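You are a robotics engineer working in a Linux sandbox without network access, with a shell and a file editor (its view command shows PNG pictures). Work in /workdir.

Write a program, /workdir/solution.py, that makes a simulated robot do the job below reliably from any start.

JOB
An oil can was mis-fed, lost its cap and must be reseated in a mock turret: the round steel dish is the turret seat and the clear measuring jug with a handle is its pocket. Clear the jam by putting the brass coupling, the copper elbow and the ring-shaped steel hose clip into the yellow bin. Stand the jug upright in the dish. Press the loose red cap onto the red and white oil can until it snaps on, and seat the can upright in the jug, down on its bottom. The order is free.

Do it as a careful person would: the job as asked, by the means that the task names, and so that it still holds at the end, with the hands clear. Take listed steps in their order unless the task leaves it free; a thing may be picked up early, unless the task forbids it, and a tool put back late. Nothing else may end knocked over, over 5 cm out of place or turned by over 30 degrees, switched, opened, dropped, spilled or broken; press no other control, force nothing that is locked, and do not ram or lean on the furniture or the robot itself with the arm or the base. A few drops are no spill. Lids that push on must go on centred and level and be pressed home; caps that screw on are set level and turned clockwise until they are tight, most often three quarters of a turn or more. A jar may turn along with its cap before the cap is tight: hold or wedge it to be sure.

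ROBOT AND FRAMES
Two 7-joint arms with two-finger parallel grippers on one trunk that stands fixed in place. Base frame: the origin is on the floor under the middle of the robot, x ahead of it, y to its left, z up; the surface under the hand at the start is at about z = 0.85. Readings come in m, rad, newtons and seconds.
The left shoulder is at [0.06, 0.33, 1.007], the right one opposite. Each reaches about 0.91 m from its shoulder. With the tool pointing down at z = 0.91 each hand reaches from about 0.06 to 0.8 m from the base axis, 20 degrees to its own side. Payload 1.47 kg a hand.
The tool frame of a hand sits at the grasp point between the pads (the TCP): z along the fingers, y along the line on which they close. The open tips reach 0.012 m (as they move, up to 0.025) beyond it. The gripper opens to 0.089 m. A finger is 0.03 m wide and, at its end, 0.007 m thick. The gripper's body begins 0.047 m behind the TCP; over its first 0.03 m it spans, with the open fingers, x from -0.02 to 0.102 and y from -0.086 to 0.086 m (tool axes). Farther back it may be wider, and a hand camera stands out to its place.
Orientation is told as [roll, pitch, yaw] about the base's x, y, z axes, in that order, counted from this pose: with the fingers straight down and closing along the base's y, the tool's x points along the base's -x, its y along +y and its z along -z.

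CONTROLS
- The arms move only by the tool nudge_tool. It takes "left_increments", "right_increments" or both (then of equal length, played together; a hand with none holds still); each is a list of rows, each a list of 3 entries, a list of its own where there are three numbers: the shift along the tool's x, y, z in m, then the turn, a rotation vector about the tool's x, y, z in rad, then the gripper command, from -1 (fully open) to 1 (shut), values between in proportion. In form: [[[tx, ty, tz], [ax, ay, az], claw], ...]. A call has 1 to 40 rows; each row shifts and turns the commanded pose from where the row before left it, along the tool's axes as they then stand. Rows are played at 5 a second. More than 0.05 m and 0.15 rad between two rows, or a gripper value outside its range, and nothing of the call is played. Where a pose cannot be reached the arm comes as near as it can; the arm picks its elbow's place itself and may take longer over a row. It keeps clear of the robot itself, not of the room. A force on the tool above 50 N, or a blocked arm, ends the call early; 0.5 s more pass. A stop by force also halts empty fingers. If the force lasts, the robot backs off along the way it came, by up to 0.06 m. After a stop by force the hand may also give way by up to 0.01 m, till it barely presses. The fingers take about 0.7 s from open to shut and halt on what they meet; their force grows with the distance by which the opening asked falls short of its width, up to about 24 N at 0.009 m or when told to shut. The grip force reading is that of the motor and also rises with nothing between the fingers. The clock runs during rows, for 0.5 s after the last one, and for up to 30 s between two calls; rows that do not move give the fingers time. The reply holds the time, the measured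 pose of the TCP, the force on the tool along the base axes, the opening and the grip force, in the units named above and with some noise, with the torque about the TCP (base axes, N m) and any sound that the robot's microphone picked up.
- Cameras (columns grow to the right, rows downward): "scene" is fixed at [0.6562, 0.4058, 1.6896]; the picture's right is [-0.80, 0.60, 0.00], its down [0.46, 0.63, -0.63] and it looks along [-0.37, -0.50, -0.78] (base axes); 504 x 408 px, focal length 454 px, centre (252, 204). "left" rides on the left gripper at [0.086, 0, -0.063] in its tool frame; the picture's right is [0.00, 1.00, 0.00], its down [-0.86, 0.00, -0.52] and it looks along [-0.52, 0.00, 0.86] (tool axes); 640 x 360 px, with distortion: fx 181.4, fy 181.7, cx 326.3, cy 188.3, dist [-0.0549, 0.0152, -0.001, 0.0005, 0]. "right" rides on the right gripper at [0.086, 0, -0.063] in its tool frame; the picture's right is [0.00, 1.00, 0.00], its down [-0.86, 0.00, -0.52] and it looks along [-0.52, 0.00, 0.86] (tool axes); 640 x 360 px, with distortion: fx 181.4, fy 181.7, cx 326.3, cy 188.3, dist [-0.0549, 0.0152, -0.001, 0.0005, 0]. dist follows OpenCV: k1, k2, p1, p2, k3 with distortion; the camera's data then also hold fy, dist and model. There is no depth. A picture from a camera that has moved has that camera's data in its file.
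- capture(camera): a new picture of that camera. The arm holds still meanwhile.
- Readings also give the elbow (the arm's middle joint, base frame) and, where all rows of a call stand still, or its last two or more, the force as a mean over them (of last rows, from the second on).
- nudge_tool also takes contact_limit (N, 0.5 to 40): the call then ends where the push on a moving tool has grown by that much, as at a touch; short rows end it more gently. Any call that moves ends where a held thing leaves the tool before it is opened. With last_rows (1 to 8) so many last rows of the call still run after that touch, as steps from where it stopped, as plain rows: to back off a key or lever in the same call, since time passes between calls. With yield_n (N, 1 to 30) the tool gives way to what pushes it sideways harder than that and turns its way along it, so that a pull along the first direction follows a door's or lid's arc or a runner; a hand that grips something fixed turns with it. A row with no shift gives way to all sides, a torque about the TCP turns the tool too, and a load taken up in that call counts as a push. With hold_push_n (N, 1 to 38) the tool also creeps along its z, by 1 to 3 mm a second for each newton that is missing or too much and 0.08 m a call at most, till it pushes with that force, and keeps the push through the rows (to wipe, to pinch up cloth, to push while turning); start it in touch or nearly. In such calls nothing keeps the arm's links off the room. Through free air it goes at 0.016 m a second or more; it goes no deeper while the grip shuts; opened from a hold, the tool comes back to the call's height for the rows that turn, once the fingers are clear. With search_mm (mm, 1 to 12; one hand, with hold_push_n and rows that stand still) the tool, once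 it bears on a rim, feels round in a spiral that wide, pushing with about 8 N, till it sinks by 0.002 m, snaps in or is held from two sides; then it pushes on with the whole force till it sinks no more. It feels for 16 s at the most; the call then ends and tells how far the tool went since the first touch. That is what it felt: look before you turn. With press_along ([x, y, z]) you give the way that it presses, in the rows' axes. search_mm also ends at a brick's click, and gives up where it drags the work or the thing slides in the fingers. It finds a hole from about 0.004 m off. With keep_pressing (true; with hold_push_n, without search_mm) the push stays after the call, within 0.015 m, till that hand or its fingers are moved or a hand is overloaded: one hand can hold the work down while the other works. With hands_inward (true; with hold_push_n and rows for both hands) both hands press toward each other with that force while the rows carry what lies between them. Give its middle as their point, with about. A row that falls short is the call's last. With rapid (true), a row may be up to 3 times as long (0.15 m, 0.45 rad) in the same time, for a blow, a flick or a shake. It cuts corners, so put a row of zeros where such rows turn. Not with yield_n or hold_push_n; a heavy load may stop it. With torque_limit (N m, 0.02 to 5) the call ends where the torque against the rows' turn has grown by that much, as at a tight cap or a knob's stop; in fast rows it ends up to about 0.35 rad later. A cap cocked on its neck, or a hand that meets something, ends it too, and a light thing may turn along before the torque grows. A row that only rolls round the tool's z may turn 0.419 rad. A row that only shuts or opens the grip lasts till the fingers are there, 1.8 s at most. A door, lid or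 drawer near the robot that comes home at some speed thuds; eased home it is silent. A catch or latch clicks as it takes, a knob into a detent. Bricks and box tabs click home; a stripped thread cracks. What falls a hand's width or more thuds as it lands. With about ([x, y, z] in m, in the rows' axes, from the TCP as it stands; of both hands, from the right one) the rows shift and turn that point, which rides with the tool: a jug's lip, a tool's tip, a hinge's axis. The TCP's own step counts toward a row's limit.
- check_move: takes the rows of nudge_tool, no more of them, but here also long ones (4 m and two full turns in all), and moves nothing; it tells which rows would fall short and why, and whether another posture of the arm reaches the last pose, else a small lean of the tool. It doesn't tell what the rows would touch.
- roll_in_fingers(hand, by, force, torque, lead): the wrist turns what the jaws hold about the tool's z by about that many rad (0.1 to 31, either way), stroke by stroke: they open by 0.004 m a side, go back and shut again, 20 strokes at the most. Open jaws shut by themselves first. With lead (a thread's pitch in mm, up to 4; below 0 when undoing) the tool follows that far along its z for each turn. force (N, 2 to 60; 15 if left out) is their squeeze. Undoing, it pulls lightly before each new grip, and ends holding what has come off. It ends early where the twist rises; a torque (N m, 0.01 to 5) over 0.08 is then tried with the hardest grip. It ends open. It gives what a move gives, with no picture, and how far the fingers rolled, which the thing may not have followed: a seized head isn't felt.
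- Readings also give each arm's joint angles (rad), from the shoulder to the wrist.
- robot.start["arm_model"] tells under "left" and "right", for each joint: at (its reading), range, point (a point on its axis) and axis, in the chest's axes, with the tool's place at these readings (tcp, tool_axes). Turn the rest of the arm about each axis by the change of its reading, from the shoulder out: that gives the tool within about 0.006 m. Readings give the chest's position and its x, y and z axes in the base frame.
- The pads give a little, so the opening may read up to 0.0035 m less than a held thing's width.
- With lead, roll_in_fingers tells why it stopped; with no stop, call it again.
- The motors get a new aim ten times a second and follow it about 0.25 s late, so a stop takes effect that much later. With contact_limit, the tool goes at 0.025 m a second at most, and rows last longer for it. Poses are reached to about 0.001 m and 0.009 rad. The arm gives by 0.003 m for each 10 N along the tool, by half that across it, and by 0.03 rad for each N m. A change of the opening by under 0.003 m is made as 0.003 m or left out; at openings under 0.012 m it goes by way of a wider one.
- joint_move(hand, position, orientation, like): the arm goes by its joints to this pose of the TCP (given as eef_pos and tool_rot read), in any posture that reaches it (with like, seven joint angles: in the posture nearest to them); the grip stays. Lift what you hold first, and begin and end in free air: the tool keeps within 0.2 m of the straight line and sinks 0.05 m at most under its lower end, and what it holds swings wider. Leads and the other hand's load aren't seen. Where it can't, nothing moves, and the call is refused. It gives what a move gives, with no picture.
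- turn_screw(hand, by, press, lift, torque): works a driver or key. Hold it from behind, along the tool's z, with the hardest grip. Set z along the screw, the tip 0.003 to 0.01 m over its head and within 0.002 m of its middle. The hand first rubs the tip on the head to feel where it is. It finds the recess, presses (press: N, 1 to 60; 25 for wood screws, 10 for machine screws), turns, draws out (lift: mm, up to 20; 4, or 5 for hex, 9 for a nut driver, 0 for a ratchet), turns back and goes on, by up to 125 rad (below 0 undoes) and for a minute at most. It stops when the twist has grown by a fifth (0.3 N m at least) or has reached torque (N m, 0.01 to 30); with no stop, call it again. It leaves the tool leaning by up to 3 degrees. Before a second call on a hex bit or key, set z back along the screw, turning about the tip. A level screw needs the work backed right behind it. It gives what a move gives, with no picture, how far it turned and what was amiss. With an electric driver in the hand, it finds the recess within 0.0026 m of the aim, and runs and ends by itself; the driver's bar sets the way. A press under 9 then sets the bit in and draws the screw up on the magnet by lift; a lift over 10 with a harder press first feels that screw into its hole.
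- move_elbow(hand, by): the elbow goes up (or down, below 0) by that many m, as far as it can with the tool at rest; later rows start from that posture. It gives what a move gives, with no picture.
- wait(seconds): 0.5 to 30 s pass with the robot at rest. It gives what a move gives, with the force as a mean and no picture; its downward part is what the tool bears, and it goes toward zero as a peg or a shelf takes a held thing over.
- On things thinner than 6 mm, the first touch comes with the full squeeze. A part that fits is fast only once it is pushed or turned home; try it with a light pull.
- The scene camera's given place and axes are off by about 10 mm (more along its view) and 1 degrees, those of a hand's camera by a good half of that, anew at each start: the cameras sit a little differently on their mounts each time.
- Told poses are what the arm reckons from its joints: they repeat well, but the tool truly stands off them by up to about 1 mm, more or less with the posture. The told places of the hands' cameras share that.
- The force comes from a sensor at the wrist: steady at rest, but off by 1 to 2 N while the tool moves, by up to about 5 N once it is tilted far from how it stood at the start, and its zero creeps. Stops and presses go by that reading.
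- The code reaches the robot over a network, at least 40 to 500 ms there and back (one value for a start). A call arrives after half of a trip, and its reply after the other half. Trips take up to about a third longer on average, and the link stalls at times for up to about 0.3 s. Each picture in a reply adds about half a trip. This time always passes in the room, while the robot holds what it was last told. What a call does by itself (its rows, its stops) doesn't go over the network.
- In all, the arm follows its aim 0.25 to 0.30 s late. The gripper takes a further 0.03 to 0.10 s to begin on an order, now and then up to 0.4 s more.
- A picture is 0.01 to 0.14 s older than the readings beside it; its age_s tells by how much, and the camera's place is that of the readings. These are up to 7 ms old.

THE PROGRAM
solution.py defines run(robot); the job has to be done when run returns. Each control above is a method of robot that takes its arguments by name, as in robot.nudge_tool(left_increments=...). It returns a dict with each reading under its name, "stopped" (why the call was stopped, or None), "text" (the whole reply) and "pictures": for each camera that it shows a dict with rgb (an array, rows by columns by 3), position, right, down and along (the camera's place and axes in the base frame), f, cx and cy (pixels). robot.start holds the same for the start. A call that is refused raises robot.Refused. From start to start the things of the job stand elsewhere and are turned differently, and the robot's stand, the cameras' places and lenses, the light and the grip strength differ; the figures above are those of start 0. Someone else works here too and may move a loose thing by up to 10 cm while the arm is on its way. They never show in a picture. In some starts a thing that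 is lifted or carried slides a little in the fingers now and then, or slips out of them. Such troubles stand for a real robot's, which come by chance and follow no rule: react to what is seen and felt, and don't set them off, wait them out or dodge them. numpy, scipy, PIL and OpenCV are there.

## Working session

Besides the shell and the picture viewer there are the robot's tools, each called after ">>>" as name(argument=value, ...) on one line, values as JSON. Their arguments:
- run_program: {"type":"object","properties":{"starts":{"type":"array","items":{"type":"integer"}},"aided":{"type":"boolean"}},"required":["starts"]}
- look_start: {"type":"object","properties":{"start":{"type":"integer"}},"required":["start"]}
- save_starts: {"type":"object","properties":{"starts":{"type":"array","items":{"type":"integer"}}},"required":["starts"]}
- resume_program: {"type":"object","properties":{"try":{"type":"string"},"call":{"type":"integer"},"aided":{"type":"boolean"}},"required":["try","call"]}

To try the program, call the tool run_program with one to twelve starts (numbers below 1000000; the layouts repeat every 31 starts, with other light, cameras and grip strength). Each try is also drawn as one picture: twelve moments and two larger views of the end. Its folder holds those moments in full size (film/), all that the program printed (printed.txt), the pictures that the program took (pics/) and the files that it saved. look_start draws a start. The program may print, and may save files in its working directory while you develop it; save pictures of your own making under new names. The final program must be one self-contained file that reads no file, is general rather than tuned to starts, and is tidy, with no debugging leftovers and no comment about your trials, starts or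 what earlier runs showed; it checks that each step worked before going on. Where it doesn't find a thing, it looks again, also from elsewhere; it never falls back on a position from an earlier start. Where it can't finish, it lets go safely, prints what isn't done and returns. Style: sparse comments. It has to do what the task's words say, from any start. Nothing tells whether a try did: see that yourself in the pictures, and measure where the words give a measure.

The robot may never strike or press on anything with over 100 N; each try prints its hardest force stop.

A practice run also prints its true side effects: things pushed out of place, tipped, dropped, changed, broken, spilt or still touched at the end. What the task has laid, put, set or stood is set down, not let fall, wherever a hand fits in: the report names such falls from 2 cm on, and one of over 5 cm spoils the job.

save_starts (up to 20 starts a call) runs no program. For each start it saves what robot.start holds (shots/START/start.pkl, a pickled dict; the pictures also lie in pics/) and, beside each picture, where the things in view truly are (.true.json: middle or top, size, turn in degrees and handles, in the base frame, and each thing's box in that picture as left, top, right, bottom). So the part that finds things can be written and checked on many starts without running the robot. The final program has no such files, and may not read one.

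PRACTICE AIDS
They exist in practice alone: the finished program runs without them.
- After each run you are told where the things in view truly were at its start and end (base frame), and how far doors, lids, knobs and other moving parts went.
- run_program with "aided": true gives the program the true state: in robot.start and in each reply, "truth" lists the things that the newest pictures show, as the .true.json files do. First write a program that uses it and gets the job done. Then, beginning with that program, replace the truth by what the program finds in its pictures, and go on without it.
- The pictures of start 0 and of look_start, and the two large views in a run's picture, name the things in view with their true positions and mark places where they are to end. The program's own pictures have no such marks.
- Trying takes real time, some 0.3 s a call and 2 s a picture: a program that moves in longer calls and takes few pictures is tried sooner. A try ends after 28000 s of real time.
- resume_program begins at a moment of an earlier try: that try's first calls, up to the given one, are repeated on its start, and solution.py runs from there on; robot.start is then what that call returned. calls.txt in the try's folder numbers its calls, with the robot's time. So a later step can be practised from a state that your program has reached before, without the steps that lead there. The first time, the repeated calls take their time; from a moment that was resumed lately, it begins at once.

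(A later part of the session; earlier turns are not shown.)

```bash
cd /workdir; ls; ls dev; wc -l dev/p_*.py; ls runs | tail -20; cat dev/mk.sh
```

```text
dev
pics
runs
shots
solution.py
start0
a.png
b.png
base.py
c.png
cal0.py
cal1.py
cals.pkl
cam.py
chk.py
col.py
col2.py
corr5.npy
creep.py
data.py
e1.py
e2.py
edit.py
f1.py
f2.py
f3.py
f4.py
f5.py
feat0.pkl
feat1.pkl
g1.py
g2.py
g3.py
lay.pkl
lay.py
m1.png
m2.png
mk.sh
mkcal.py
mont.py
moved.py
noise.py
o1.txt
o2.txt
orth.py
p_aid.py
p_arm.py
p_arm_v1.py
p_arm_v4.py
p_head.py
p_job.py
p_job_v1.py
p_job_v2.py
p_job_v3.py
p_job_v4.py
p_scene.py
p_scene_v2.py
p_scene_v3.py
p_scene_v4.py
p_see.py
p_see_v1.py
p_see_v3.py
p_see_v4.py
p_tail_aid.py
p_tail_cap.py
p_tail_dev.py
p_tail_edge.py
p_tail_edge2.py
p_tail_edge3.py
p_tail_pinch.py
p_tail_x.py
s1.py
s10.py
s11.py
s12.py
s13.py
s14.py
s2.pkl
s2.py
s3.py
s4.py
s5.py
s6.pkl
s6.py
s7.py
s8.py
s9.py
show.py
simgap.py
simplan.py
solution_v3.py
solution_v4.py
summ.py
t1.py
t10.py
t11.py
t2.py
t3.py
t4.py
t5.py
t6.py
t7.py
t8.py
t9.py
tab.py
tab2.py
x_tol.py
    67 dev/p_aid.py
   247 dev/p_arm.py
   221 dev/p_arm_v1.py
   237 dev/p_arm_v4.py
    74 dev/p_head.py
   573 dev/p_job.py
   266 dev/p_job_v1.py
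   482 dev/p_job_v2.py
   498 dev/p_job_v3.py
   512 dev/p_job_v4.py
   148 dev/p_scene.py
   113 dev/p_scene_v2.py
   125 dev/p_scene_v3.py
   145 dev/p_scene_v4.py
   265 dev/p_see.py
   172 dev/p_see_v1.py
   251 dev/p_see_v3.py
   263 dev/p_see_v4.py
    11 dev/p_tail_aid.py
    39 dev/p_tail_cap.py
    78 dev/p_tail_dev.py
    75 dev/p_tail_edge.py
    71 dev/p_tail_edge2.py
    49 dev/p_tail_edge3.py
     7 dev/p_tail_pinch.py
    17 dev/p_tail_x.py
  5006 total
024_start1023
024_start1024
025_start1025
025_start1026
025_start1027
025_start1028
025_start1029
025_start1030
025_start1031
025_start1032
025_start1033
025_start1034
025_start1035
025_start1036
026_start1031
026_start1035
027_start1
027_start1031
027_start1035
027_start2
cd /workdir/dev
cat p_head.py p_arm.py p_see.py p_scene.py p_job.py $@ > ../solution.py
python -m py_compile ../solution.py; rm -rf ../__pycache__
```

```bash
cd /workdir; cat dev/p_head.py dev/p_arm.py
```

```text
"""Clear a jammed mock turret, stand the jug in the dish, cap the oil can and seat it in the jug.

The right arm does the work and its camera does the looking. Things are found by fitting their
known shapes to the pictures; a place is (x, y, turn), a hand pose is (x, y, z, heading, pitch, roll).
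"""
from copy import copy
from itertools import product
from types import SimpleNamespace

import cv2
import numpy as np
from scipy import fft
from scipy.ndimage import gaussian_filter, map_coordinates
from scipy.optimize import least_squares
from scipy.spatial import cKDTree
from scipy.spatial.transform import Rotation

TABLE = 0.85
DISH_FLOOR, DISH_TOP, DISH_RIM, DISH_BASE = 0.014, 0.042, 0.0745, 0.062
JUG_FLOOR, JUG_TOP, JUG_RIM, JUG_BASE = 0.004, 0.145, 0.0595, 0.0495
CAN_RADIUS, CAN_SHOULDER, CAN_TOP, CAP_HEIGHT = 0.033, 0.130, 0.162, 0.0455
BIN_LENGTH, BIN_WIDTH, BIN_TOP, BIN_FRONT, BIN_FLOOR = 0.1165, 0.074, 0.125, 0.062, 0.003
FULL_OPENING = 0.0888
UP = np.array([0, 0, 1.0, 0, 0, 0])


class Setback(Exception):
    """A step did not work and has to be tried again."""


class Slipped(Setback):
    """The hand has lost what it held."""


class Blocked(Setback):
    """The fingers met something before they were round the thing."""


def wrap(angle):
    return (angle + np.pi) % (2 * np.pi) - np.pi


def unit(angle):
    return np.stack([np.cos(angle), np.sin(angle)], -1)


def apart(a, b):
    return np.linalg.norm(np.asarray(a)[..., :2] - np.asarray(b)[..., :2], axis=-1)


def turned(points, angle):
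    c, s = np.cos(angle), np.sin(angle)
    return np.asarray(points, float) @ np.array([[c, s, 0], [-s, c, 0], [0, 0, 1]])


def placed(points, place, lift=0.0):
    return turned(points, place[2]) + [place[0], place[1], TABLE + lift]


def ring(radius, z, count=48, centre=(0, 0)):
    angles = np.linspace(0, 2 * np.pi, count, endpoint=False)
    return np.column_stack([centre + radius * unit(angles), np.full(count, z)])


def block(xs, ys, zs, step=0.01):
    axes = [np.linspace(min(a), max(a), int(np.ceil(np.ptp(a) / step)) + 1) for a in (xs, ys, zs)]
    return np.stack(np.meshgrid(*axes), -1).reshape(-1, 3)


def disc(radius, z, step=0.006):
    inside = block((-radius, radius), (-radius, radius), (z, z), step)
    inside = inside[np.hypot(inside[:, 0], inside[:, 1]) < radius]
    return np.vstack([inside, ring(radius, z, int(1500 * radius))])


# ---------------------------------------------------------------- the arm

SHOULDER = np.array([0.06, -0.33, 1.007])
CAMERA = np.array([0.086, 0, -0.063])
FLIP = np.diag([1.0, -1.0, -1.0])


def axes_of(pose):
    """Tool axes. The heading is the side that the camera is on; a pitch above 0 raises it."""
    return (Rotation.from_euler("z", pose[3]).as_matrix() @ FLIP
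            @ Rotation.from_euler("XY", [pose[5], pose[4]]).as_matrix())


def bearing(point):
    return np.arctan2(point[1] - SHOULDER[1], point[0] - SHOULDER[0])


def hand_pose(point, heading, pitch=0.0, roll=0.0):
    """The heading is unwrapped into the range of the last joint."""
    return np.array([*point, bearing(point) + wrap(heading - bearing(point)), pitch, roll])


def within_reach(pose):
    fingers = axes_of(pose)[:, 2]
    wrist = pose[:3] - 0.247 * fingers - SHOULDER
    along = wrist @ fingers
    across = np.linalg.norm(wrist - along * fingers) - 0.076
    return np.hypot(along, across) < 0.632 and np.hypot(*wrist[:2]) > 0.15


def tip_depth(opening):
    """How far the fingertips reach beyond the TCP."""
    return np.sqrt(0.055 ** 2 - (opening / 2 - 0.009) ** 2) - 0.0304


def tips_at(point, heading, pitch, opening):
    """The pose with the fingertips at a point. A leaning hand has their low corners there."""
    pose = hand_pose(np.add(point, [*0.0135 * pitch * unit(heading), 0.015 * np.sin(pitch)]), heading, pitch)
    pose[:3] -= tip_depth(opening) * axes_of(pose)[:, 2]
    return pose


def finger_points(opening):
    tip, inner = tip_depth(opening), opening / 2
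    finger = np.vstack([block((-0.015, 0.015), (inner, inner + 0.007), (tip, tip - 0.012), 0.005),
                        block((-0.016, 0.016), (inner, inner + 0.013), (tip - 0.012, tip - 0.045), 0.008)])
    return np.vstack([finger, finger * [1, -1, 1]])


def body_points(opening):
    tip, inner = tip_depth(opening), opening / 2
    links = [[x, side * (inner + 0.014 + 0.036 * t), tip - 0.045 - 0.024 * t]
             for x in (-0.012, 0, 0.012) for side in (-1, 1) for t in np.linspace(0, 1, 6)]
    return np.vstack([links,
                      block((-0.021, 0.021), (-0.055, 0.055), (-0.047, -0.08), 0.012),
                      block((-0.033, 0.033), (-0.055, 0.055), (-0.095, -0.2), 0.022),
                      block((-0.056, -0.03), (-0.02, 0.02), (-0.087, -0.122), 0.012),
                      block((0.08, 0.102), (-0.017, 0.017), (-0.072, -0.072), 0.012),
                      block((0.07, 0.11), (-0.017, 0.017), (-0.087, -0.1), 0.014),
                      block((0.04, 0.06), (0, 0), (-0.105, -0.105)),
                      ring(0.076, -0.2, 24), ring(0.11, -0.215, 36)])


class Arm:
    def __init__(self, robot):
        self.robot, self.reply, self.heard = robot, robot.start, ""
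        self.claw, self.load = -1.0, np.zeros((0, 3))
        self.aim = self.pose

    @property
    def pose(self):
        axes = Rotation.from_euler("xyz", self.reply["right_tool_rot"]).as_matrix() @ np.diag([-1, 1, -1])
        heading, roll, pitch = Rotation.from_matrix(FLIP @ axes).as_euler("ZXY")
        roughly = bearing(self.reply["right_eef_pos"]) - self.reply["right_joint angles"][6]
        return np.array([*self.reply["right_eef_pos"], roughly + wrap(-heading - roughly), pitch, roll])

    @property
    def opening(self):
        return self.reply["right_width"]

    @property
    def push(self):
        return self.reply["right_force"][2]

    @property
    def points(self):
        """The hand and its load, in the tool frame."""
        opening = max(self.opening, FULL_OPENING * (1 - self.claw) / 2)
        return np.vstack([finger_points(opening), body_points(opening), self.load])

    def call(self, control, **arguments):
        try:
            return getattr(self.robot, control)(**arguments)
        except self.robot.Refused as refusal:
            raise Setback(f"{control} was refused: {refusal}") from refusal

    def play(self, rows, **options):
        self.reply = self.call("nudge_tool", right_increments=rows, **options)
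        self.heard += str(self.reply.get("heard", ""))
        if "left the tool" in (self.reply["stopped"] or ""):
            self.aim = self.pose
            raise Slipped("it slipped out of the fingers")
        return not self.reply["stopped"]

    def move(self, *poses, step=0.045, **options):
        """Goes through the poses in straight lines. False if the arm was stopped on the way."""
        rows, last = [], self.aim
        for pose in poses:
            turn = np.abs(pose[3:] - last[3:]).sum()
            count = int(max(np.linalg.norm(pose[:3] - last[:3]) / step, turn / min(0.145, 4 * step))) + 1
            for following in np.linspace(last, pose, count + 1)[1:]:
                axes = axes_of(last)
                rows.append([((following[:3] - last[:3]) @ axes).tolist(),
                             Rotation.from_matrix(axes.T @ axes_of(following)).as_rotvec().tolist(), self.claw])
                last = following
        self.aim = np.array(last)
        for first in range(0, len(rows), 40):
            if not self.play(rows[first:first + 40], **options):
                self.aim = self.pose
                return False
        return True

    def go(self, *poses, step=0.045):
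        """A move through free air that has to arrive."""
        arrived = self.move(*poses, step=step)
        error = self.pose - poses[-1]
        if not arrived or np.linalg.norm(error[:3]) > 0.005 or np.abs(error[3:]).max() > 0.04:
            self.aim = self.pose
            raise Setback(self.reply["stopped"] or "the arm fell short")

    def feel(self, pose, force=3.0, step=0.005):
        """A slow move that ends at a touch. True if it touched."""
        return not self.move(pose, step=step, contact_limit=force)

    def set_opening(self, opening):
        self.claw = float(np.clip(1 - 2 * opening / FULL_OPENING, -1, 1))

    def grip(self, opening):
        self.set_opening(opening)
        self.play([[[0, 0, 0], [0, 0, 0], self.claw]] * 3)

    def weigh(self):
        self.reply = self.call("wait", seconds=0.5)
        return -self.push

    def raise_elbow(self, least=TABLE + 0.3):
        if self.reply["right_elbow"][2] < least:
            self.reply = self.call("move_elbow", hand="right", by=0.15)

    def park_left(self):
        position = np.array(self.reply["left_eef_pos"])
        shift = (np.array([0.3, 0.48, max(position[2], 1.25)]) - position) * [-1, 1, -1]
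        count = int(np.linalg.norm(shift) / 0.045) + 1
        self.reply = self.call("nudge_tool", left_increments=[[(shift / count).tolist(), [0, 0, 0], -1]] * count)


# ---------------------------------------------------------------- keeping clear

def extruded(section, xs):
    return np.array([[x, y, z] for x in np.linspace(*xs, 14) for y, z in section])


def hexagon(xs):
    angles = np.radians(np.arange(0, 360, 20))
    radii = 0.0135 / np.cos(angles % (np.pi / 3) - np.pi / 6)
    return extruded(radii[:, None] * unit(angles) + [0, 0.0135], xs)


def pipe(xs):
    return extruded(ring(0.012, 0, 18, (0, 0.0125))[:, :2], xs)


def tops_of(name):
    """Points on the upper surface of a thing, in its own frame."""
    length, width = BIN_LENGTH, BIN_WIDTH
    return np.vstack({
        "bin": lambda: [block((-length, length), (side * width, side * (width - 0.004)), [BIN_TOP], 0.004)
                        for side in (-1, 1)]
        + [block((-length, 0.02 - length), (-width, width), [BIN_TOP], 0.005),
           block((length - 0.004, length), (-width, width), [BIN_FRONT], 0.004)],
        "dish": lambda: [ring(DISH_BASE + t * (DISH_RIM - DISH_BASE), DISH_FLOOR + t * (DISH_TOP - DISH_FLOOR), 120)
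                         for t in np.linspace(0, 1, 5)],
        "jug": lambda: [ring(JUG_RIM, JUG_TOP, 90), block((0.06, 0.102), (-0.012, 0.012), [JUG_TOP], 0.006),
                        block((-0.072, -0.06), (-0.015, 0.015), [JUG_TOP], 0.006)],
        "can": lambda: [disc(CAN_RADIUS, CAN_SHOULDER + 0.005), disc(0.017, CAN_TOP)],
        "cap": lambda: [disc(CAN_RADIUS, CAP_HEIGHT)],
        "lying cap": lambda: [extruded(ring(CAN_RADIUS, 0, 48, (0, CAN_RADIUS))[:, :2], [-CAP_HEIGHT / 2, CAP_HEIGHT / 2])],
        "bottle": lambda: [disc(0.045, 0.17), disc(0.028, 0.225)],
        "beaker": lambda: [disc(0.04, 0.1)],
        "clip": lambda: [ring(0.0205, 0.012), block((0.02, 0.029), (-0.014, 0.014), [0.012], 0.004)],
        "standing clip": lambda: [block((-0.021, 0.027), (-0.006, 0.006), [0.04], 0.004)],
        "coupling": lambda: [hexagon([-0.026, 0.026])],
        "standing coupling": lambda: [disc(0.0155, 0.052)],
        "elbow": lambda: [pipe([-0.008, 0.0365]), pipe([-0.008, 0.0365])[:, [1, 0, 2]]],
    }[name]())


class Obstacles:
    """Columns that stand on the table, given by their top points."""

    def __init__(self, tops):
        self.tops = tops
        columns = [tops - [0, 0, drop] for drop in np.arange(0, 0.24, 0.004)]
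        self.tree = cKDTree(np.vstack([c[c[:, 2] > TABLE] for c in columns]))

    def gap(self, pose, points, enough):
        """Least distance from points of the tool frame, as a share of what is enough."""
        distances = self.tree.query(points @ axes_of(pose).T + pose[:3], distance_upper_bound=enough)[0]
        return min(distances.min() / enough, 1.0)

    def safe_heights(self, poses, points, ground, margin=0.02):
        """The least height of the TCP at each pose that keeps the points over everything and over the ground."""
        cell, corner = 0.005, np.array([-0.2, -1.3])
        heights = np.full((300, 440), TABLE + ground, np.float32)
        np.maximum.at(heights, tuple(((self.tops[:, :2] - corner) / cell).astype(int).T), self.tops[:, 2])
        size = 2 * int(margin / cell) + 1
        heights = cv2.dilate(heights, cv2.getStructuringElement(cv2.MORPH_ELLIPSE, (size, size)))
        least = []
        for pose in poses:
            offsets = points @ axes_of(pose).T
            cells = ((offsets[:, :2] + pose[:2] - corner) / cell).astype(int)
            least.append((heights[tuple(cells.T)] - offsets[:, 2]).max() + 0.025)
        return np.array(least)

    def route(self, start, goal, points, ground):
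        """A low path over everything: straight up, across, straight down."""
        best, best_cost = None, np.inf
        way = goal[:2] - start[:2]
        aside = np.array([-way[1], way[0]]) / (np.linalg.norm(way) + 1e-9)
        share = np.linspace(0, 1, int(max(np.linalg.norm(way) / 0.025, abs(goal[3] - start[3]) / 0.13)) + 2)
        for margin, bend in product((0.035, 0.02, 0.01), (0, -0.05, 0.05, -0.1, 0.1, -0.15, 0.15)):
            if 10 * (0.035 - margin) + abs(bend) + 2 * min(start[2], goal[2]) > best_cost:
                continue
            path = start + share[:, None] * (goal - start)
            path[:, :2] += bend * np.sin(np.pi * share)[:, None] * aside
            least = self.safe_heights(path, points, ground, margin)
            # What only stands beside the start need not be climbed.
            least[0] = least[1]
            steps = np.abs(np.arange(len(path))[:, None] - np.arange(len(path)))
            path[:, 2] = np.maximum(path[:, 2], (least - 0.03 * np.maximum(steps - 1, 0)).max(1))
            cost = (path[:, 2].max() + path[:, 2].mean() + 10 * (0.035 - margin) + abs(bend)
                    + sum(not within_reach(pose) for pose in path))
            if cost < best_cost:
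                best, best_cost = path, cost
        return [*best, goal]
```

```bash
cd /workdir; cat dev/p_job.py
```

```text
# ---------------------------------------------------------------- the job

# x, y, heading and pitch in degrees.
SURVEY = [(0.42, -0.40, 130, 0), (0.42, -0.12, 175, 0), (0.42, 0.10, 180, 0), (0.42, 0.10, 90, 0),
          (0.55, -0.10, 10, 20), (0.60, -0.36, 0, 20), (0.48, -0.36, -90, 10)]
PITCHES = np.radians([0, 12, 24, 36, 48])
HEADINGS = np.radians(np.arange(0, 360, 15))
MOVED = 0.012
TALLEST = 0.18
TRIES = 9

# Grips in a part's own frame: middle, direction of closing, width of the part, opening before, cost.
GRIPS = {
    "coupling": [((0, 0), np.pi / 2, 0.031, 0.041, 0), ((0, 0), 0, 0.052, 0.064, 0.5)],
    "elbow": [((0.030, 0), np.pi / 2, 0.025, 0.035, 0), ((0, 0.030), 0, 0.025, 0.035, 0),
              ((0.012, 0.006), 0, 0.048, 0.061, 0.3), ((0.006, 0.012), np.pi / 2, 0.048, 0.061, 0.3)],
    "clip": [*[((0, 0), angle, 0.041, 0.056, 0) for angle in np.radians([75, 90, 105])],
             *[(0.005 * unit(angle), angle, 0.049, 0.064, 0.4) for angle in np.radians(range(-60, 61, 15))],
             *[(0.0164 * unit(angle), angle, 0.008, 0.026, 0.6) for angle in np.radians(range(60, 301, 15))]],
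    "standing coupling": [((0, 0), angle, 0.029, 0.043, 0) for angle in np.radians(range(0, 180, 30))],
    "standing clip": [((0, 0), np.pi / 2, 0.012, 0.034, 0), ((0.003, 0), 0, 0.045, 0.064, 0.5)],
}


class Job:
    def __init__(self, robot):
        self.arm = Arm(robot)
        self.scene = Scene()
        self.held = self.sought = self.chosen = self.bin_view = None
        self.surveys = 0
        self.slots, self.failed = [], []

    # ---- getting about

    def choose(self, options, without, rise=0.1, room=0.025):
        """The best of (pose, opening, cost, ...): in reach, clear of things, and little turning."""
        obstacles = self.scene.obstacles(without)
        best, best_cost = None, np.inf
        for option in sorted(options, key=lambda option: option[2]):
            pose, opening, cost = option[:3]
            twist = abs(pose[3] - bearing(pose))
            cost += abs(pose[4]) + 0.03 * abs(pose[3] - self.arm.aim[3]) + 4 * max(twist - 2.4, 0)
            cost += 0.8 * sum(apart(pose, other) < 0.015 and np.abs(pose - other)[3:].max() < 0.3 for other in self.failed)
            if cost > best_cost or twist > 2.8 or not (within_reach(pose) and within_reach(pose + rise * UP)):
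                continue
            gap = obstacles.gap(pose, np.vstack([finger_points(opening), self.arm.load]), 0.008)
            cost += (8 if self.held else 3) * (1 - gap) ** 2
            gap = obstacles.gap(pose, body_points(opening), room)
            cost += 5 * (1 - gap) ** 2 + 30 * max(0.25 - gap, 0)
            if cost < best_cost:
                best, best_cost = option, cost
        if best is None:
            raise Setback("it is out of reach")
        self.chosen = best[0]
        return best

    def holds(self, name):
        return self.held is not None and self.held.name == name

    def missing(self, *names):
        return [name for name in names if name not in self.scene.places and not self.holds(name)]

    @property
    def ground(self):
        """The height over which the hand and its load keep, wherever they go."""
        if self.missing("bin", "jug", "cap" if self.scene.capped else "can"):
            return TALLEST
        return DISH_TOP if self.holds("jug") else 0.085

    def travel(self, goal):
        start, step = self.arm.aim, 0.03 if self.held else 0.045
        if apart(goal, start) < 0.012 and np.abs(goal[3:] - start[3:]).max() < 0.15:
            return self.arm.go(goal, step=step)
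        ground = max(self.ground, CAN_TOP if not self.held and apart(goal, start) > 0.12 else 0)
        route = self.scene.obstacles().route(start, goal, self.arm.points, ground)
        # The elbow sinks as the hand turns, so a long turn goes in legs.
        for leg in np.array_split(route, int(abs(goal[3] - start[3]) / 1.2) + 1):
            self.arm.raise_elbow()
            self.arm.go(*leg, step=step)

    def raised(self, pose):
        """The pose, lifted as far as it takes to stand over everything."""
        least = self.scene.obstacles().safe_heights([pose], self.arm.points, self.ground)[0]
        return pose + max(least - pose[2], 0) * UP

    def rise(self):
        goal = self.raised(self.arm.aim)
        if goal[2] > self.arm.aim[2]:
            self.arm.move(goal, step=0.025)

    def look(self):
        """The hand and its load are masked, but not the clear jug; so is the can, whose top looks like the clip."""
        hidden = hand_outline(self.arm.pose, self.arm.opening, [] if self.holds("jug") else self.arm.load)
        if self.sought == "clip" and "can" in self.scene.places:
            hidden.append(self.scene.outline("can"))
        return View(self.arm.call("capture", camera="right")["pictures"]["right"], self.scene.mount, hidden)

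    def overlook(self, name, pose):
        """A pose turned like the given one from which the camera looks almost straight down on a thing."""
        tops = self.scene.tops(name)
        top = np.array([*self.scene.places[name][:2], tops[:, 2].max()])
        slant = np.clip(pose[4], 0.2, 0.45)
        for distance in np.arange(0.11 + apart(tops, top).max(), 0.4, 0.03):
            offset = axes_of(pose) @ (CAMERA + distance * np.array([-np.sin(slant), 0, np.cos(slant)]))
            over = np.array([*(top - offset), *pose[3:]])
            if self.raised(over)[2] < over[2] + 0.03:
                break
        choices = [self.raised(pose + share * (over - pose)) for share in (1, 0.5, 0)]
        return next(filter(within_reach, choices), choices[-1])

    def approach(self, name, plan, hover=None):
        """Goes to where a thing can be seen from, until it is where it was thought to be, and plans from there."""
        self.sought, missed = name, False
        for _ in range(5):
            pose, opening = plan()[:2]
            if not self.held:
                self.arm.set_opening(opening)
            if missed:
                pose = pose - np.copysign(0.9, pose[3] - bearing(pose)) * np.eye(6)[3]
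            self.travel(self.raised(pose + hover * UP) if hover and not missed else self.overlook(name, pose))
            moved = self.scene.update(name, self.look())
            if moved is None and missed:
                break
            if moved is not None and moved < MOVED:
                return plan()
            missed = moved is None
        self.scene.doubt(name)
        del self.scene.places[name]
        raise Setback(f"the {name} is not where it was seen")

    # ---- looking round

    def survey(self):
        """Looks over the bench, from somewhere else each time."""
        self.sought = None
        self.arm.set_opening(0.02)
        shift, turn = 0.04 * min(self.surveys, 1) * unit(2.4 * self.surveys), -15 * (self.surveys % 3)
        self.surveys += 1
        views = []
        for x, y, heading, pitch in SURVEY:
            pose = hand_pose((x + shift[0], y + shift[1], TABLE + 0.3), np.radians(heading + turn), np.radians(pitch))
            if self.arm.move(self.arm.aim + max(pose[2] - self.arm.aim[2], 0) * UP, pose):
                self.arm.aim = self.arm.pose
                views.append(self.look())
        if not views:
            raise Setback("the hand could not look round")
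        return views

    def calibrate(self, groups):
        """Fits the camera's mount to pictures of the cap, and reads the survey again with it."""
        mount, agreeing = fit_mount(groups)
        views = [view for group, _ in groups for view in group]
        if agreeing > 10 * len(views):
            self.scene.mount = mount
        for view in views:
            view.remount(self.scene.mount)
            view.mask()
        if agreeing <= 10 * len(views):
            raise Setback("the pictures of the cap do not agree")

    def get_bearings(self):
        self.arm.park_left()
        self.arm.raise_elbow(np.inf)
        views = self.survey()
        self.scene.take_stock(views, ["cap"])
        self.need("cap", again=False)
        groups = [(list(views), self.scene.places["cap"])]
        self.calibrate(groups)
        self.scene.take_stock(views)
        self.need("cap", again=False)
        for count in range(4):
            base = self.scene.base("cap")
            self.travel(self.overlook("cap", hand_pose(base, bearing(base) + (-1) ** (count + 1) * np.pi / 2)))
            view = self.look()
            moved = self.scene.update("cap", view)
            if moved is None:
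                raise Setback("the cap is not where it was seen")
            if moved > 0.02:
                groups.append(([], self.scene.places["cap"]))
            groups[-1][0].append(view)
            if count and moved <= 0.02:
                break
        self.calibrate(groups)
        cap = self.scene.places["cap"]
        self.scene.take_stock(views)
        self.scene.places["cap"] = cap

    def need(self, *names, again=True):
        """Looks round again unless all of them are in the hand or at a known place."""
        missing = self.missing(*names)
        if missing and not again:
            raise Setback(f"the {missing[0]} is nowhere to be seen")
        if missing:
            self.put_back()
            self.scene.take_stock(self.survey())
            self.need(*names, again=False)

    # ---- taking and letting go

    def grasp(self, name, pose, opening, widths):
        self.arm.set_opening(opening)
        self.travel(pose + max(0.06, TABLE + 0.135 - pose[2]) * UP)
        for above in (0.04, 0.0):
            touched = self.arm.feel(pose + above * UP)
            fit = self.scene.spot(name, self.look())
            if fit and apart(fit.place, self.scene.places[name]) > 2 * MOVED:
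                self.scene.settle(name, fit)
                raise Setback(f"the {name} has moved")
            if self.arm.pose[2] > pose[2] + 0.004 + (0 if touched else above):
                raise Blocked("the fingers did not get all the way down")
        if touched:
            self.arm.move(self.arm.aim + 0.002 * UP)
        self.scene.handled.add(name)
        self.arm.grip(0)
        if not widths[0] < self.arm.opening < widths[1]:
            if self.arm.opening < 0.001:
                self.scene.doubt(name)
            self.arm.grip(opening)
            raise Setback("the grip missed")
        self.take(name)

    def touch(self, name):
        """Lowers the shut fingertips onto the middle of a thing. True if they met its top where it should be."""
        tops = self.scene.tops(name)
        top = [*tops[:, :2].mean(0), tops[:, 2].max()]
        pose = self.choose([(tips_at(top, *angles, 0), 0, 0) for angles in product(HEADINGS, PITCHES)], [name])[0]
        self.arm.set_opening(0)
        self.travel(pose + 0.04 * UP)
        return self.arm.feel(pose - 0.009 * UP, 2) and self.arm.pose[2] < pose[2] + 0.008

    def take(self, name):
        """Notes that the hand now holds the thing, and how."""
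        pose, base, points = self.arm.pose, self.scene.base(name), self.scene.tops(name)
        place = self.scene.places.pop(name)
        if name == "jug":
            handle = block((0.08, 0.102), (-0.012, 0.012), (0.035, JUG_TOP))
            points = base + turned(np.vstack([ring(JUG_BASE, 0), ring(JUG_RIM, 0.1), ring(JUG_RIM, JUG_TOP), handle]), place[2])
        elif name == "cap":
            base = base - [0, 0, CAN_SHOULDER * self.scene.capped]
            points = np.vstack([ring(CAN_RADIUS, z) + base for z in np.linspace(0, points[:, 2].max() - base[2], 4)])
        else:
            points = points - [0, 0, 0.005]
        self.arm.load = (points - pose[:3]) @ axes_of(pose)
        self.held = SimpleNamespace(name=name, place=place, pose=pose, base=base, width=self.arm.opening)

    def check_hold(self):
        if self.arm.opening < 0.6 * self.held.width:
            raise Slipped("it slipped out of the fingers")

    def lift(self, empty, weight):
        """Lifts what was gripped a little, and tells whether the hand bears at least that weight."""
        self.arm.go(self.arm.aim + 0.02 * UP, step=0.01)
        return self.arm.weigh() - empty > weight

    def let_go(self, place):
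        self.scene.places[self.held.name] = np.array(place)
        self.held, self.arm.load = None, np.zeros((0, 3))

    def release(self, place, room=0.008):
        self.arm.grip(self.held.width + room)
        self.let_go(place)
        self.rise()

    def put_back(self):
        """Sets down what the hand holds where it came from."""
        if self.held:
            self.travel(self.held.pose + 0.05 * UP)
            self.arm.feel(self.held.pose - 0.006 * UP)
            self.release(self.held.place, 0.014)

    def plan_set_down(self, name, height, without, rise):
        """Puts the base of the held thing at that height over the middle of another."""
        centre, held, options = self.scene.base(name) + [0, 0, height], self.held, []
        for turn in HEADINGS:
            point = centre + turned(held.pose[:3] - held.base, turn)
            options.append((hand_pose(point, held.pose[3] + turn, *held.pose[4:]), held.width + 0.008, -held.pose[4], turn))
        return self.choose(options, without, rise)

    def set_down(self, pose, above, force, too_high):
        """Lowers the held thing until it stands."""
        self.travel(pose + above * UP)
        touched = self.arm.feel(pose - 0.01 * UP, force)
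        if self.arm.pose[2] > pose[2] + too_high:
            raise Setback("it met something on the way down")
        return touched

    # ---- the parts

    def plan_part(self, name):
        place, options = self.scene.places[name], []
        height = self.scene.support(name, place) + (0.0015 if name == "clip" else 0.005)
        for (middle, closing, width, opening, cost), side, pitch in product(GRIPS[self.scene.forms[name]], (-1, 1), PITCHES):
            pose = tips_at(placed([*middle, height], place), place[2] + closing + side * np.pi / 2, pitch, width)
            # Only the corner of a fingertip fits well into the clip.
            options.append((pose, opening, cost + (width < 0.01 and pitch < 0.4), width))
        return self.choose(options, [name], rise=0.16)

    def draw_in(self, name):
        """Draws a part away from the wall of the dish, to make room for a finger."""
        inward = self.scene.places["dish"][:2] - self.scene.tops(name)[:, :2].mean(0)
        self.rise()
        pressed = -0.0015 * self.touch(name) * UP + self.arm.aim
        self.arm.move(pressed, pressed + [*inward / 2, 0, 0, 0, 0], step=0.004)
        self.scene.places[name][:2] += inward / 2

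    def plan_slot(self):
        """A free spot on the bin's floor. The hand leans so that its camera stays over the wall."""
        place, options = self.scene.places["bin"], []
        for along, across, side, skew, pitch in product(
                (0, 0.03, 0.04, 0.05, 0.06), (0.025, 0.038), (-1, 1), np.radians([-30, -15, 0, 15, 30]), np.radians([13, 18])):
            spot = np.array([along, side * across])
            pose = hand_pose(placed([*spot, BIN_FLOOR + 0.01], place), place[2] + side * (np.pi / 2 + skew), pitch)
            pose[:3] -= tip_depth(self.held.width) * axes_of(pose)[:, 2]
            crowding = sum(height * max(1 - apart(spot, taken) / 0.06, 0) for taken, height in self.slots)
            cost = 120 * crowding + np.interp(along, (0, 0.03, 0.05), (2.5, 0.6, 0))
            options.append((pose, self.held.width + 0.008, cost, spot))
        return self.choose(options, [], rise=0.16, room=0.014)

    def bin_has_gained(self):
        """Looks into the bin, from the same pose each time, and tells whether something new lies in it."""
        base, before = self.scene.base("bin"), self.bin_view
        self.arm.set_opening(0.02)
        self.travel(self.overlook("bin", hand_pose(base, bearing(base))))
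        self.bin_view = self.look()
        moved = self.scene.update("bin", self.bin_view)
        if before is None or moved is None or moved > MOVED:
            return False
        return self.scene.new_in_bin(before, self.bin_view) > 400

    def clear(self, name):
        self.need("bin")
        lost = name in self.scene.handled and self.missing(name)
        if not ((lost or self.bin_view is None) and self.bin_has_gained()):
            self.need(name, "bin")
            self.move_to_bin(name)
        self.scene.places.pop(name, None)
        self.scene.wanted.remove(name)

    def move_to_bin(self, name):
        if not self.held:
            pose, opening, _, width = self.approach(name, lambda: self.plan_part(name))
            try:
                self.grasp(name, pose, opening, (max(width - 0.009, 0.001), width + 0.009))
            except Blocked:
                if name in self.scene.jam:
                    self.draw_in(name)
                raise
        pose, _, _, spot = self.approach("bin", self.plan_slot, hover=0.16)
        self.slots.append((spot, tops_of(self.scene.forms[name])[:, 2].max()))
        self.set_down(pose, 0.135, 2.5, 0.03)
        self.check_hold()
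        self.release([*self.arm.pose[:2], 0])
        self.travel(self.raised(pose + 0.16 * UP))
        if not self.bin_has_gained():
            raise Setback("it does not show in the bin")

    # ---- the jug

    def plan_jug_grip(self):
        place, base, options = self.scene.places["jug"], self.scene.base("jug"), []
        slope = (JUG_RIM - JUG_BASE) / JUG_TOP
        for around, side, pitch in product(np.radians([-120, -105, -90, -75, -60, 60, 75, 90, 105, 120]), (-1, 1), PITCHES):
            point = base + [*(JUG_RIM - 0.002) * unit(place[2] + around), JUG_TOP - 0.008]
            pose = hand_pose(point, place[2] + around + side * np.pi / 2, pitch, side * slope)
            options.append((pose, 0.04, 0.3 * abs(abs(around) - np.pi / 2)))
        return self.choose(options, ["jug"])

    def jug_stands(self):
        return "jug" in self.scene.places and self.scene.in_dish(self.scene.places["jug"], 0.016)

    def stand_jug(self):
        self.need("jug", "dish")
        if self.scene.jam:
            raise Setback("the dish is not empty")
        if not self.held:
            pose, opening, _ = self.approach("jug", self.plan_jug_grip)
            if self.jug_stands():
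                return
            empty = self.arm.weigh()
            self.grasp("jug", pose, opening, (-1, 0.012))
            if not self.lift(empty, 0.7):
                self.release(self.held.place, 0.034)
                raise Setback("the jug did not come along")
        pose, _, _, turn = self.approach("dish", lambda: self.plan_set_down("dish", DISH_FLOOR, ["dish"], 0.07), hover=0.065)
        if not self.set_down(pose, 0.06, 3, 0.012):
            raise Setback("the jug did not meet the dish's floor")
        self.release([*self.scene.places["dish"][:2], self.held.place[2] + turn], 0.024)
        self.approach("jug", lambda: (self.arm.aim, 0.03))
        if not self.jug_stands():
            raise Setback("the jug does not stand in the dish")

    # ---- the can

    def plan_cap_grip(self):
        goal = self.scene.base("jug" if self.scene.capped else "can") + [0, 0, CAN_TOP + 0.07]
        least = next((pitch for pitch in PITCHES if within_reach(hand_pose(goal, bearing(goal) + 0.4, pitch))), PITCHES[-1])
        options = []
        for heading, pitch in product(HEADINGS, PITCHES[PITCHES >= least]):
            height = tip_depth(2 * CAN_RADIUS) * np.cos(pitch) + 0.015 * np.sin(pitch) + 0.005
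            options.append((hand_pose(self.scene.base("cap") + [0, 0, height], heading, pitch), 0.085, 2 * pitch))
        return self.choose(options, ["cap"])

    def pick_cap(self, plan):
        pose, opening = self.approach("cap", plan)[:2]
        self.grasp("cap", pose, opening, (0.058, 0.07))

    def plan_tipping_grip(self):
        """Only a hand that leans far can tip the cap. Where there is no room for that, the cap is moved first."""
        lying, options = self.scene.forms["cap"] != "cap", []
        middle = self.scene.base("cap") + [0, 0, CAN_RADIUS if lying else CAP_HEIGHT / 2]
        for heading, pitch in product(self.scene.places["cap"][2] + np.array([0, np.pi]) if lying else HEADINGS, PITCHES):
            pose = hand_pose(middle, heading, pitch)
            pose[:3] -= 0.01 * axes_of(pose)[:, 2]
            options.append((pose, 0.085, 1.3 * (pitch < PITCHES[-1]) + pitch * (1 - np.cos(heading - bearing(middle)))))
        return self.choose(options, ["cap"])

    def tip_cap(self):
        """Sets the cap down in a free place, a quarter turn further over."""
        self.pick_cap(self.plan_tipping_grip)
        pitch, lying, options = self.held.pose[4], self.scene.forms["cap"] != "cap", []
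        if pitch > PITCHES[-2:].mean():
            pitch, lying = pitch - np.pi / 2, not lying
        spots = block((0.38, 0.5), (-0.4, 0.1), [TABLE + (CAN_RADIUS if lying else CAP_HEIGHT / 2)], 0.04)
        for spot, room in zip(spots, self.scene.obstacles().tree.query(spots)[0]):
            for skew in np.radians([-40, -20, 0, 20, 40]):
                pose = hand_pose(spot, bearing(spot) + skew, pitch)
                pose[:3] -= 0.01 * axes_of(pose)[:, 2]
                options.append((pose, 0.08, 20 * max(0.13 - room, 0) + abs(skew) / 2 + apart(spot, self.held.base), spot))
        pose, _, _, spot = self.choose(options, [])
        if not self.set_down(pose, 0.04, 2, 0.012):
            raise Setback("the cap did not meet the bench")
        self.scene.forms["cap"] = "lying cap" if lying else "cap"
        self.release([*spot[:2], pose[3]], 0.016)

    def right_cap(self):
        """A cap that has fallen may lie on its side or on its top, which looks much like an upright one."""
        self.put_back()
        self.need("cap", "can")
        for _ in range(6):
            self.approach("cap", self.plan_cap_grip)
            if self.scene.forms["cap"] == "cap" and self.touch("cap"):
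                return self.rise()
            self.rise()
            self.tip_cap()
        raise Setback("the cap does not come upright")

    def measure_cap(self):
        """Sees how the cap sits in the fingers."""
        held, pose = self.held, self.arm.pose
        turn = pose[3] - held.pose[3]
        base, agreeing = fit_cap(self.look(), pose[:3] + turned(held.base - held.pose[:3], turn), in_hand=True)
        if agreeing >= 10:
            held.base = held.pose[:3] + turned(base - pose[:3], -turn)

    def press_cap(self, pose):
        self.arm.heard = ""
        resting = self.arm.weigh()
        if not self.set_down(pose, 0.042, 3, 0.006):
            raise Setback("the cap did not meet the can")
        for _ in range(10):
            if "snap" in self.arm.heard or self.arm.push + resting > 30:
                break
            self.arm.move(self.arm.aim - 0.003 * UP, step=0.0016)
        self.arm.move(self.arm.pose)
        return resting

    def cap_can(self):
        self.need("cap", "can")
        if not self.held:
            if self.scene.may_have_fallen("cap") and not self.finish(self.right_cap, tries=4):
                raise Setback("the cap is not upright")
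            self.pick_cap(self.plan_cap_grip)

        def plan():
            return self.plan_set_down("can", CAN_SHOULDER, ["can"], 0.07)
        self.approach("can", plan)
        self.measure_cap()
        pose = plan()[0]
        self.travel(pose + 0.042 * UP)
        empty = self.press_cap(pose)
        pressed = self.arm.pose
        if not self.lift(empty, 1.3):
            raise Setback("the cap did not snap on")
        self.arm.feel(pressed, 2)
        self.scene.wanted.remove("can")
        self.scene.places["cap"] = self.scene.places.pop("can")
        self.take("cap")

    def can_is_seated(self):
        self.approach("cap", lambda: (self.arm.aim, self.arm.opening))
        expected = self.scene.base("cap")
        base, _ = fit_cap(self.look(), expected)
        return self.jug_stands() and apart(base, self.scene.places["jug"]) < 0.03 and abs(base[2] - expected[2]) < 0.01

    def seat_can(self):
        self.need("cap", "jug", "dish")
        if not self.jug_stands():
            if not self.holds("jug"):
                self.put_back()
            self.stand_jug()
        if not self.held:
            if self.can_is_seated():
                return
            self.pick_cap(self.plan_cap_grip)
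        pose = self.approach("jug", lambda: self.plan_set_down("jug", JUG_FLOOR, ["jug", "dish"], 0.17))[0]
        if not self.jug_stands():
            raise Setback("the jug is out of the dish")
        if not self.set_down(pose, 0.16, 4, 0.006):
            raise Setback("the can did not meet the jug's bottom")
        self.check_hold()
        self.release(self.scene.places["jug"], 0.01)
        if not self.can_is_seated():
            raise Setback("the can is not seated")

    # ---- the whole

    def note_slip(self):
        if self.held:
            self.let_go([*self.arm.pose[:2], self.held.place[2]])

    def attempt(self, step, *arguments, tries=TRIES):
        """Tries a step until it works: with another pose each time, and now and then with a new grip or a new survey."""
        for count in range(tries):
            self.chosen = None
            try:
                if count:
                    self.rise()
                    self.arm.aim = self.arm.pose
                if count and (count % 2 == 0 or count % 3 == 0):
                    self.put_back()
                if count and count % 3 == 0:
                    self.scene.places.pop(self.sought, None)
                step(*arguments)
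                return True
            except Setback as setback:
                print(" ".join([step.__name__, *arguments]).replace("_", " ") + f": {setback}")
                if self.chosen is not None:
                    self.failed.append(self.chosen)
                if isinstance(setback, Slipped):
                    self.note_slip()
        return False

    def stand_clear(self):
        self.rise()
        self.put_back()
        self.arm.move(self.arm.aim + max(TABLE + 0.32 - self.arm.aim[2], 0) * UP)

    def finish(self, step, *arguments, tries=TRIES):
        """Does a step, or else lets go and moves clear."""
        done = self.attempt(step, *arguments, tries=tries)
        if not done:
            self.attempt(self.stand_clear, tries=2)
        return done

    def run(self):
        self.finish(self.get_bearings, tries=3)
        for name in PARTS * 2:
            if name in self.scene.wanted:
                self.finish(self.clear, name, tries=6)
        stands = self.finish(self.stand_jug)
        capped = self.finish(self.cap_can)
        seated = stands and capped and self.finish(self.seat_can)
        self.attempt(self.stand_clear, tries=2)
        undone = [f"the {name} is not in the bin" for name in PARTS if name in self.scene.wanted]
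        undone += [lack for done, lack in ((stands, "the jug does not stand in the dish"), (capped, "the cap is not on the can"),
                                           (seated, "the can is not seated in the jug")) if not done]
        print("Not done: " + "; ".join(undone) + "." if undone else "Done.")


def run(robot):
    Job(robot).run()
```

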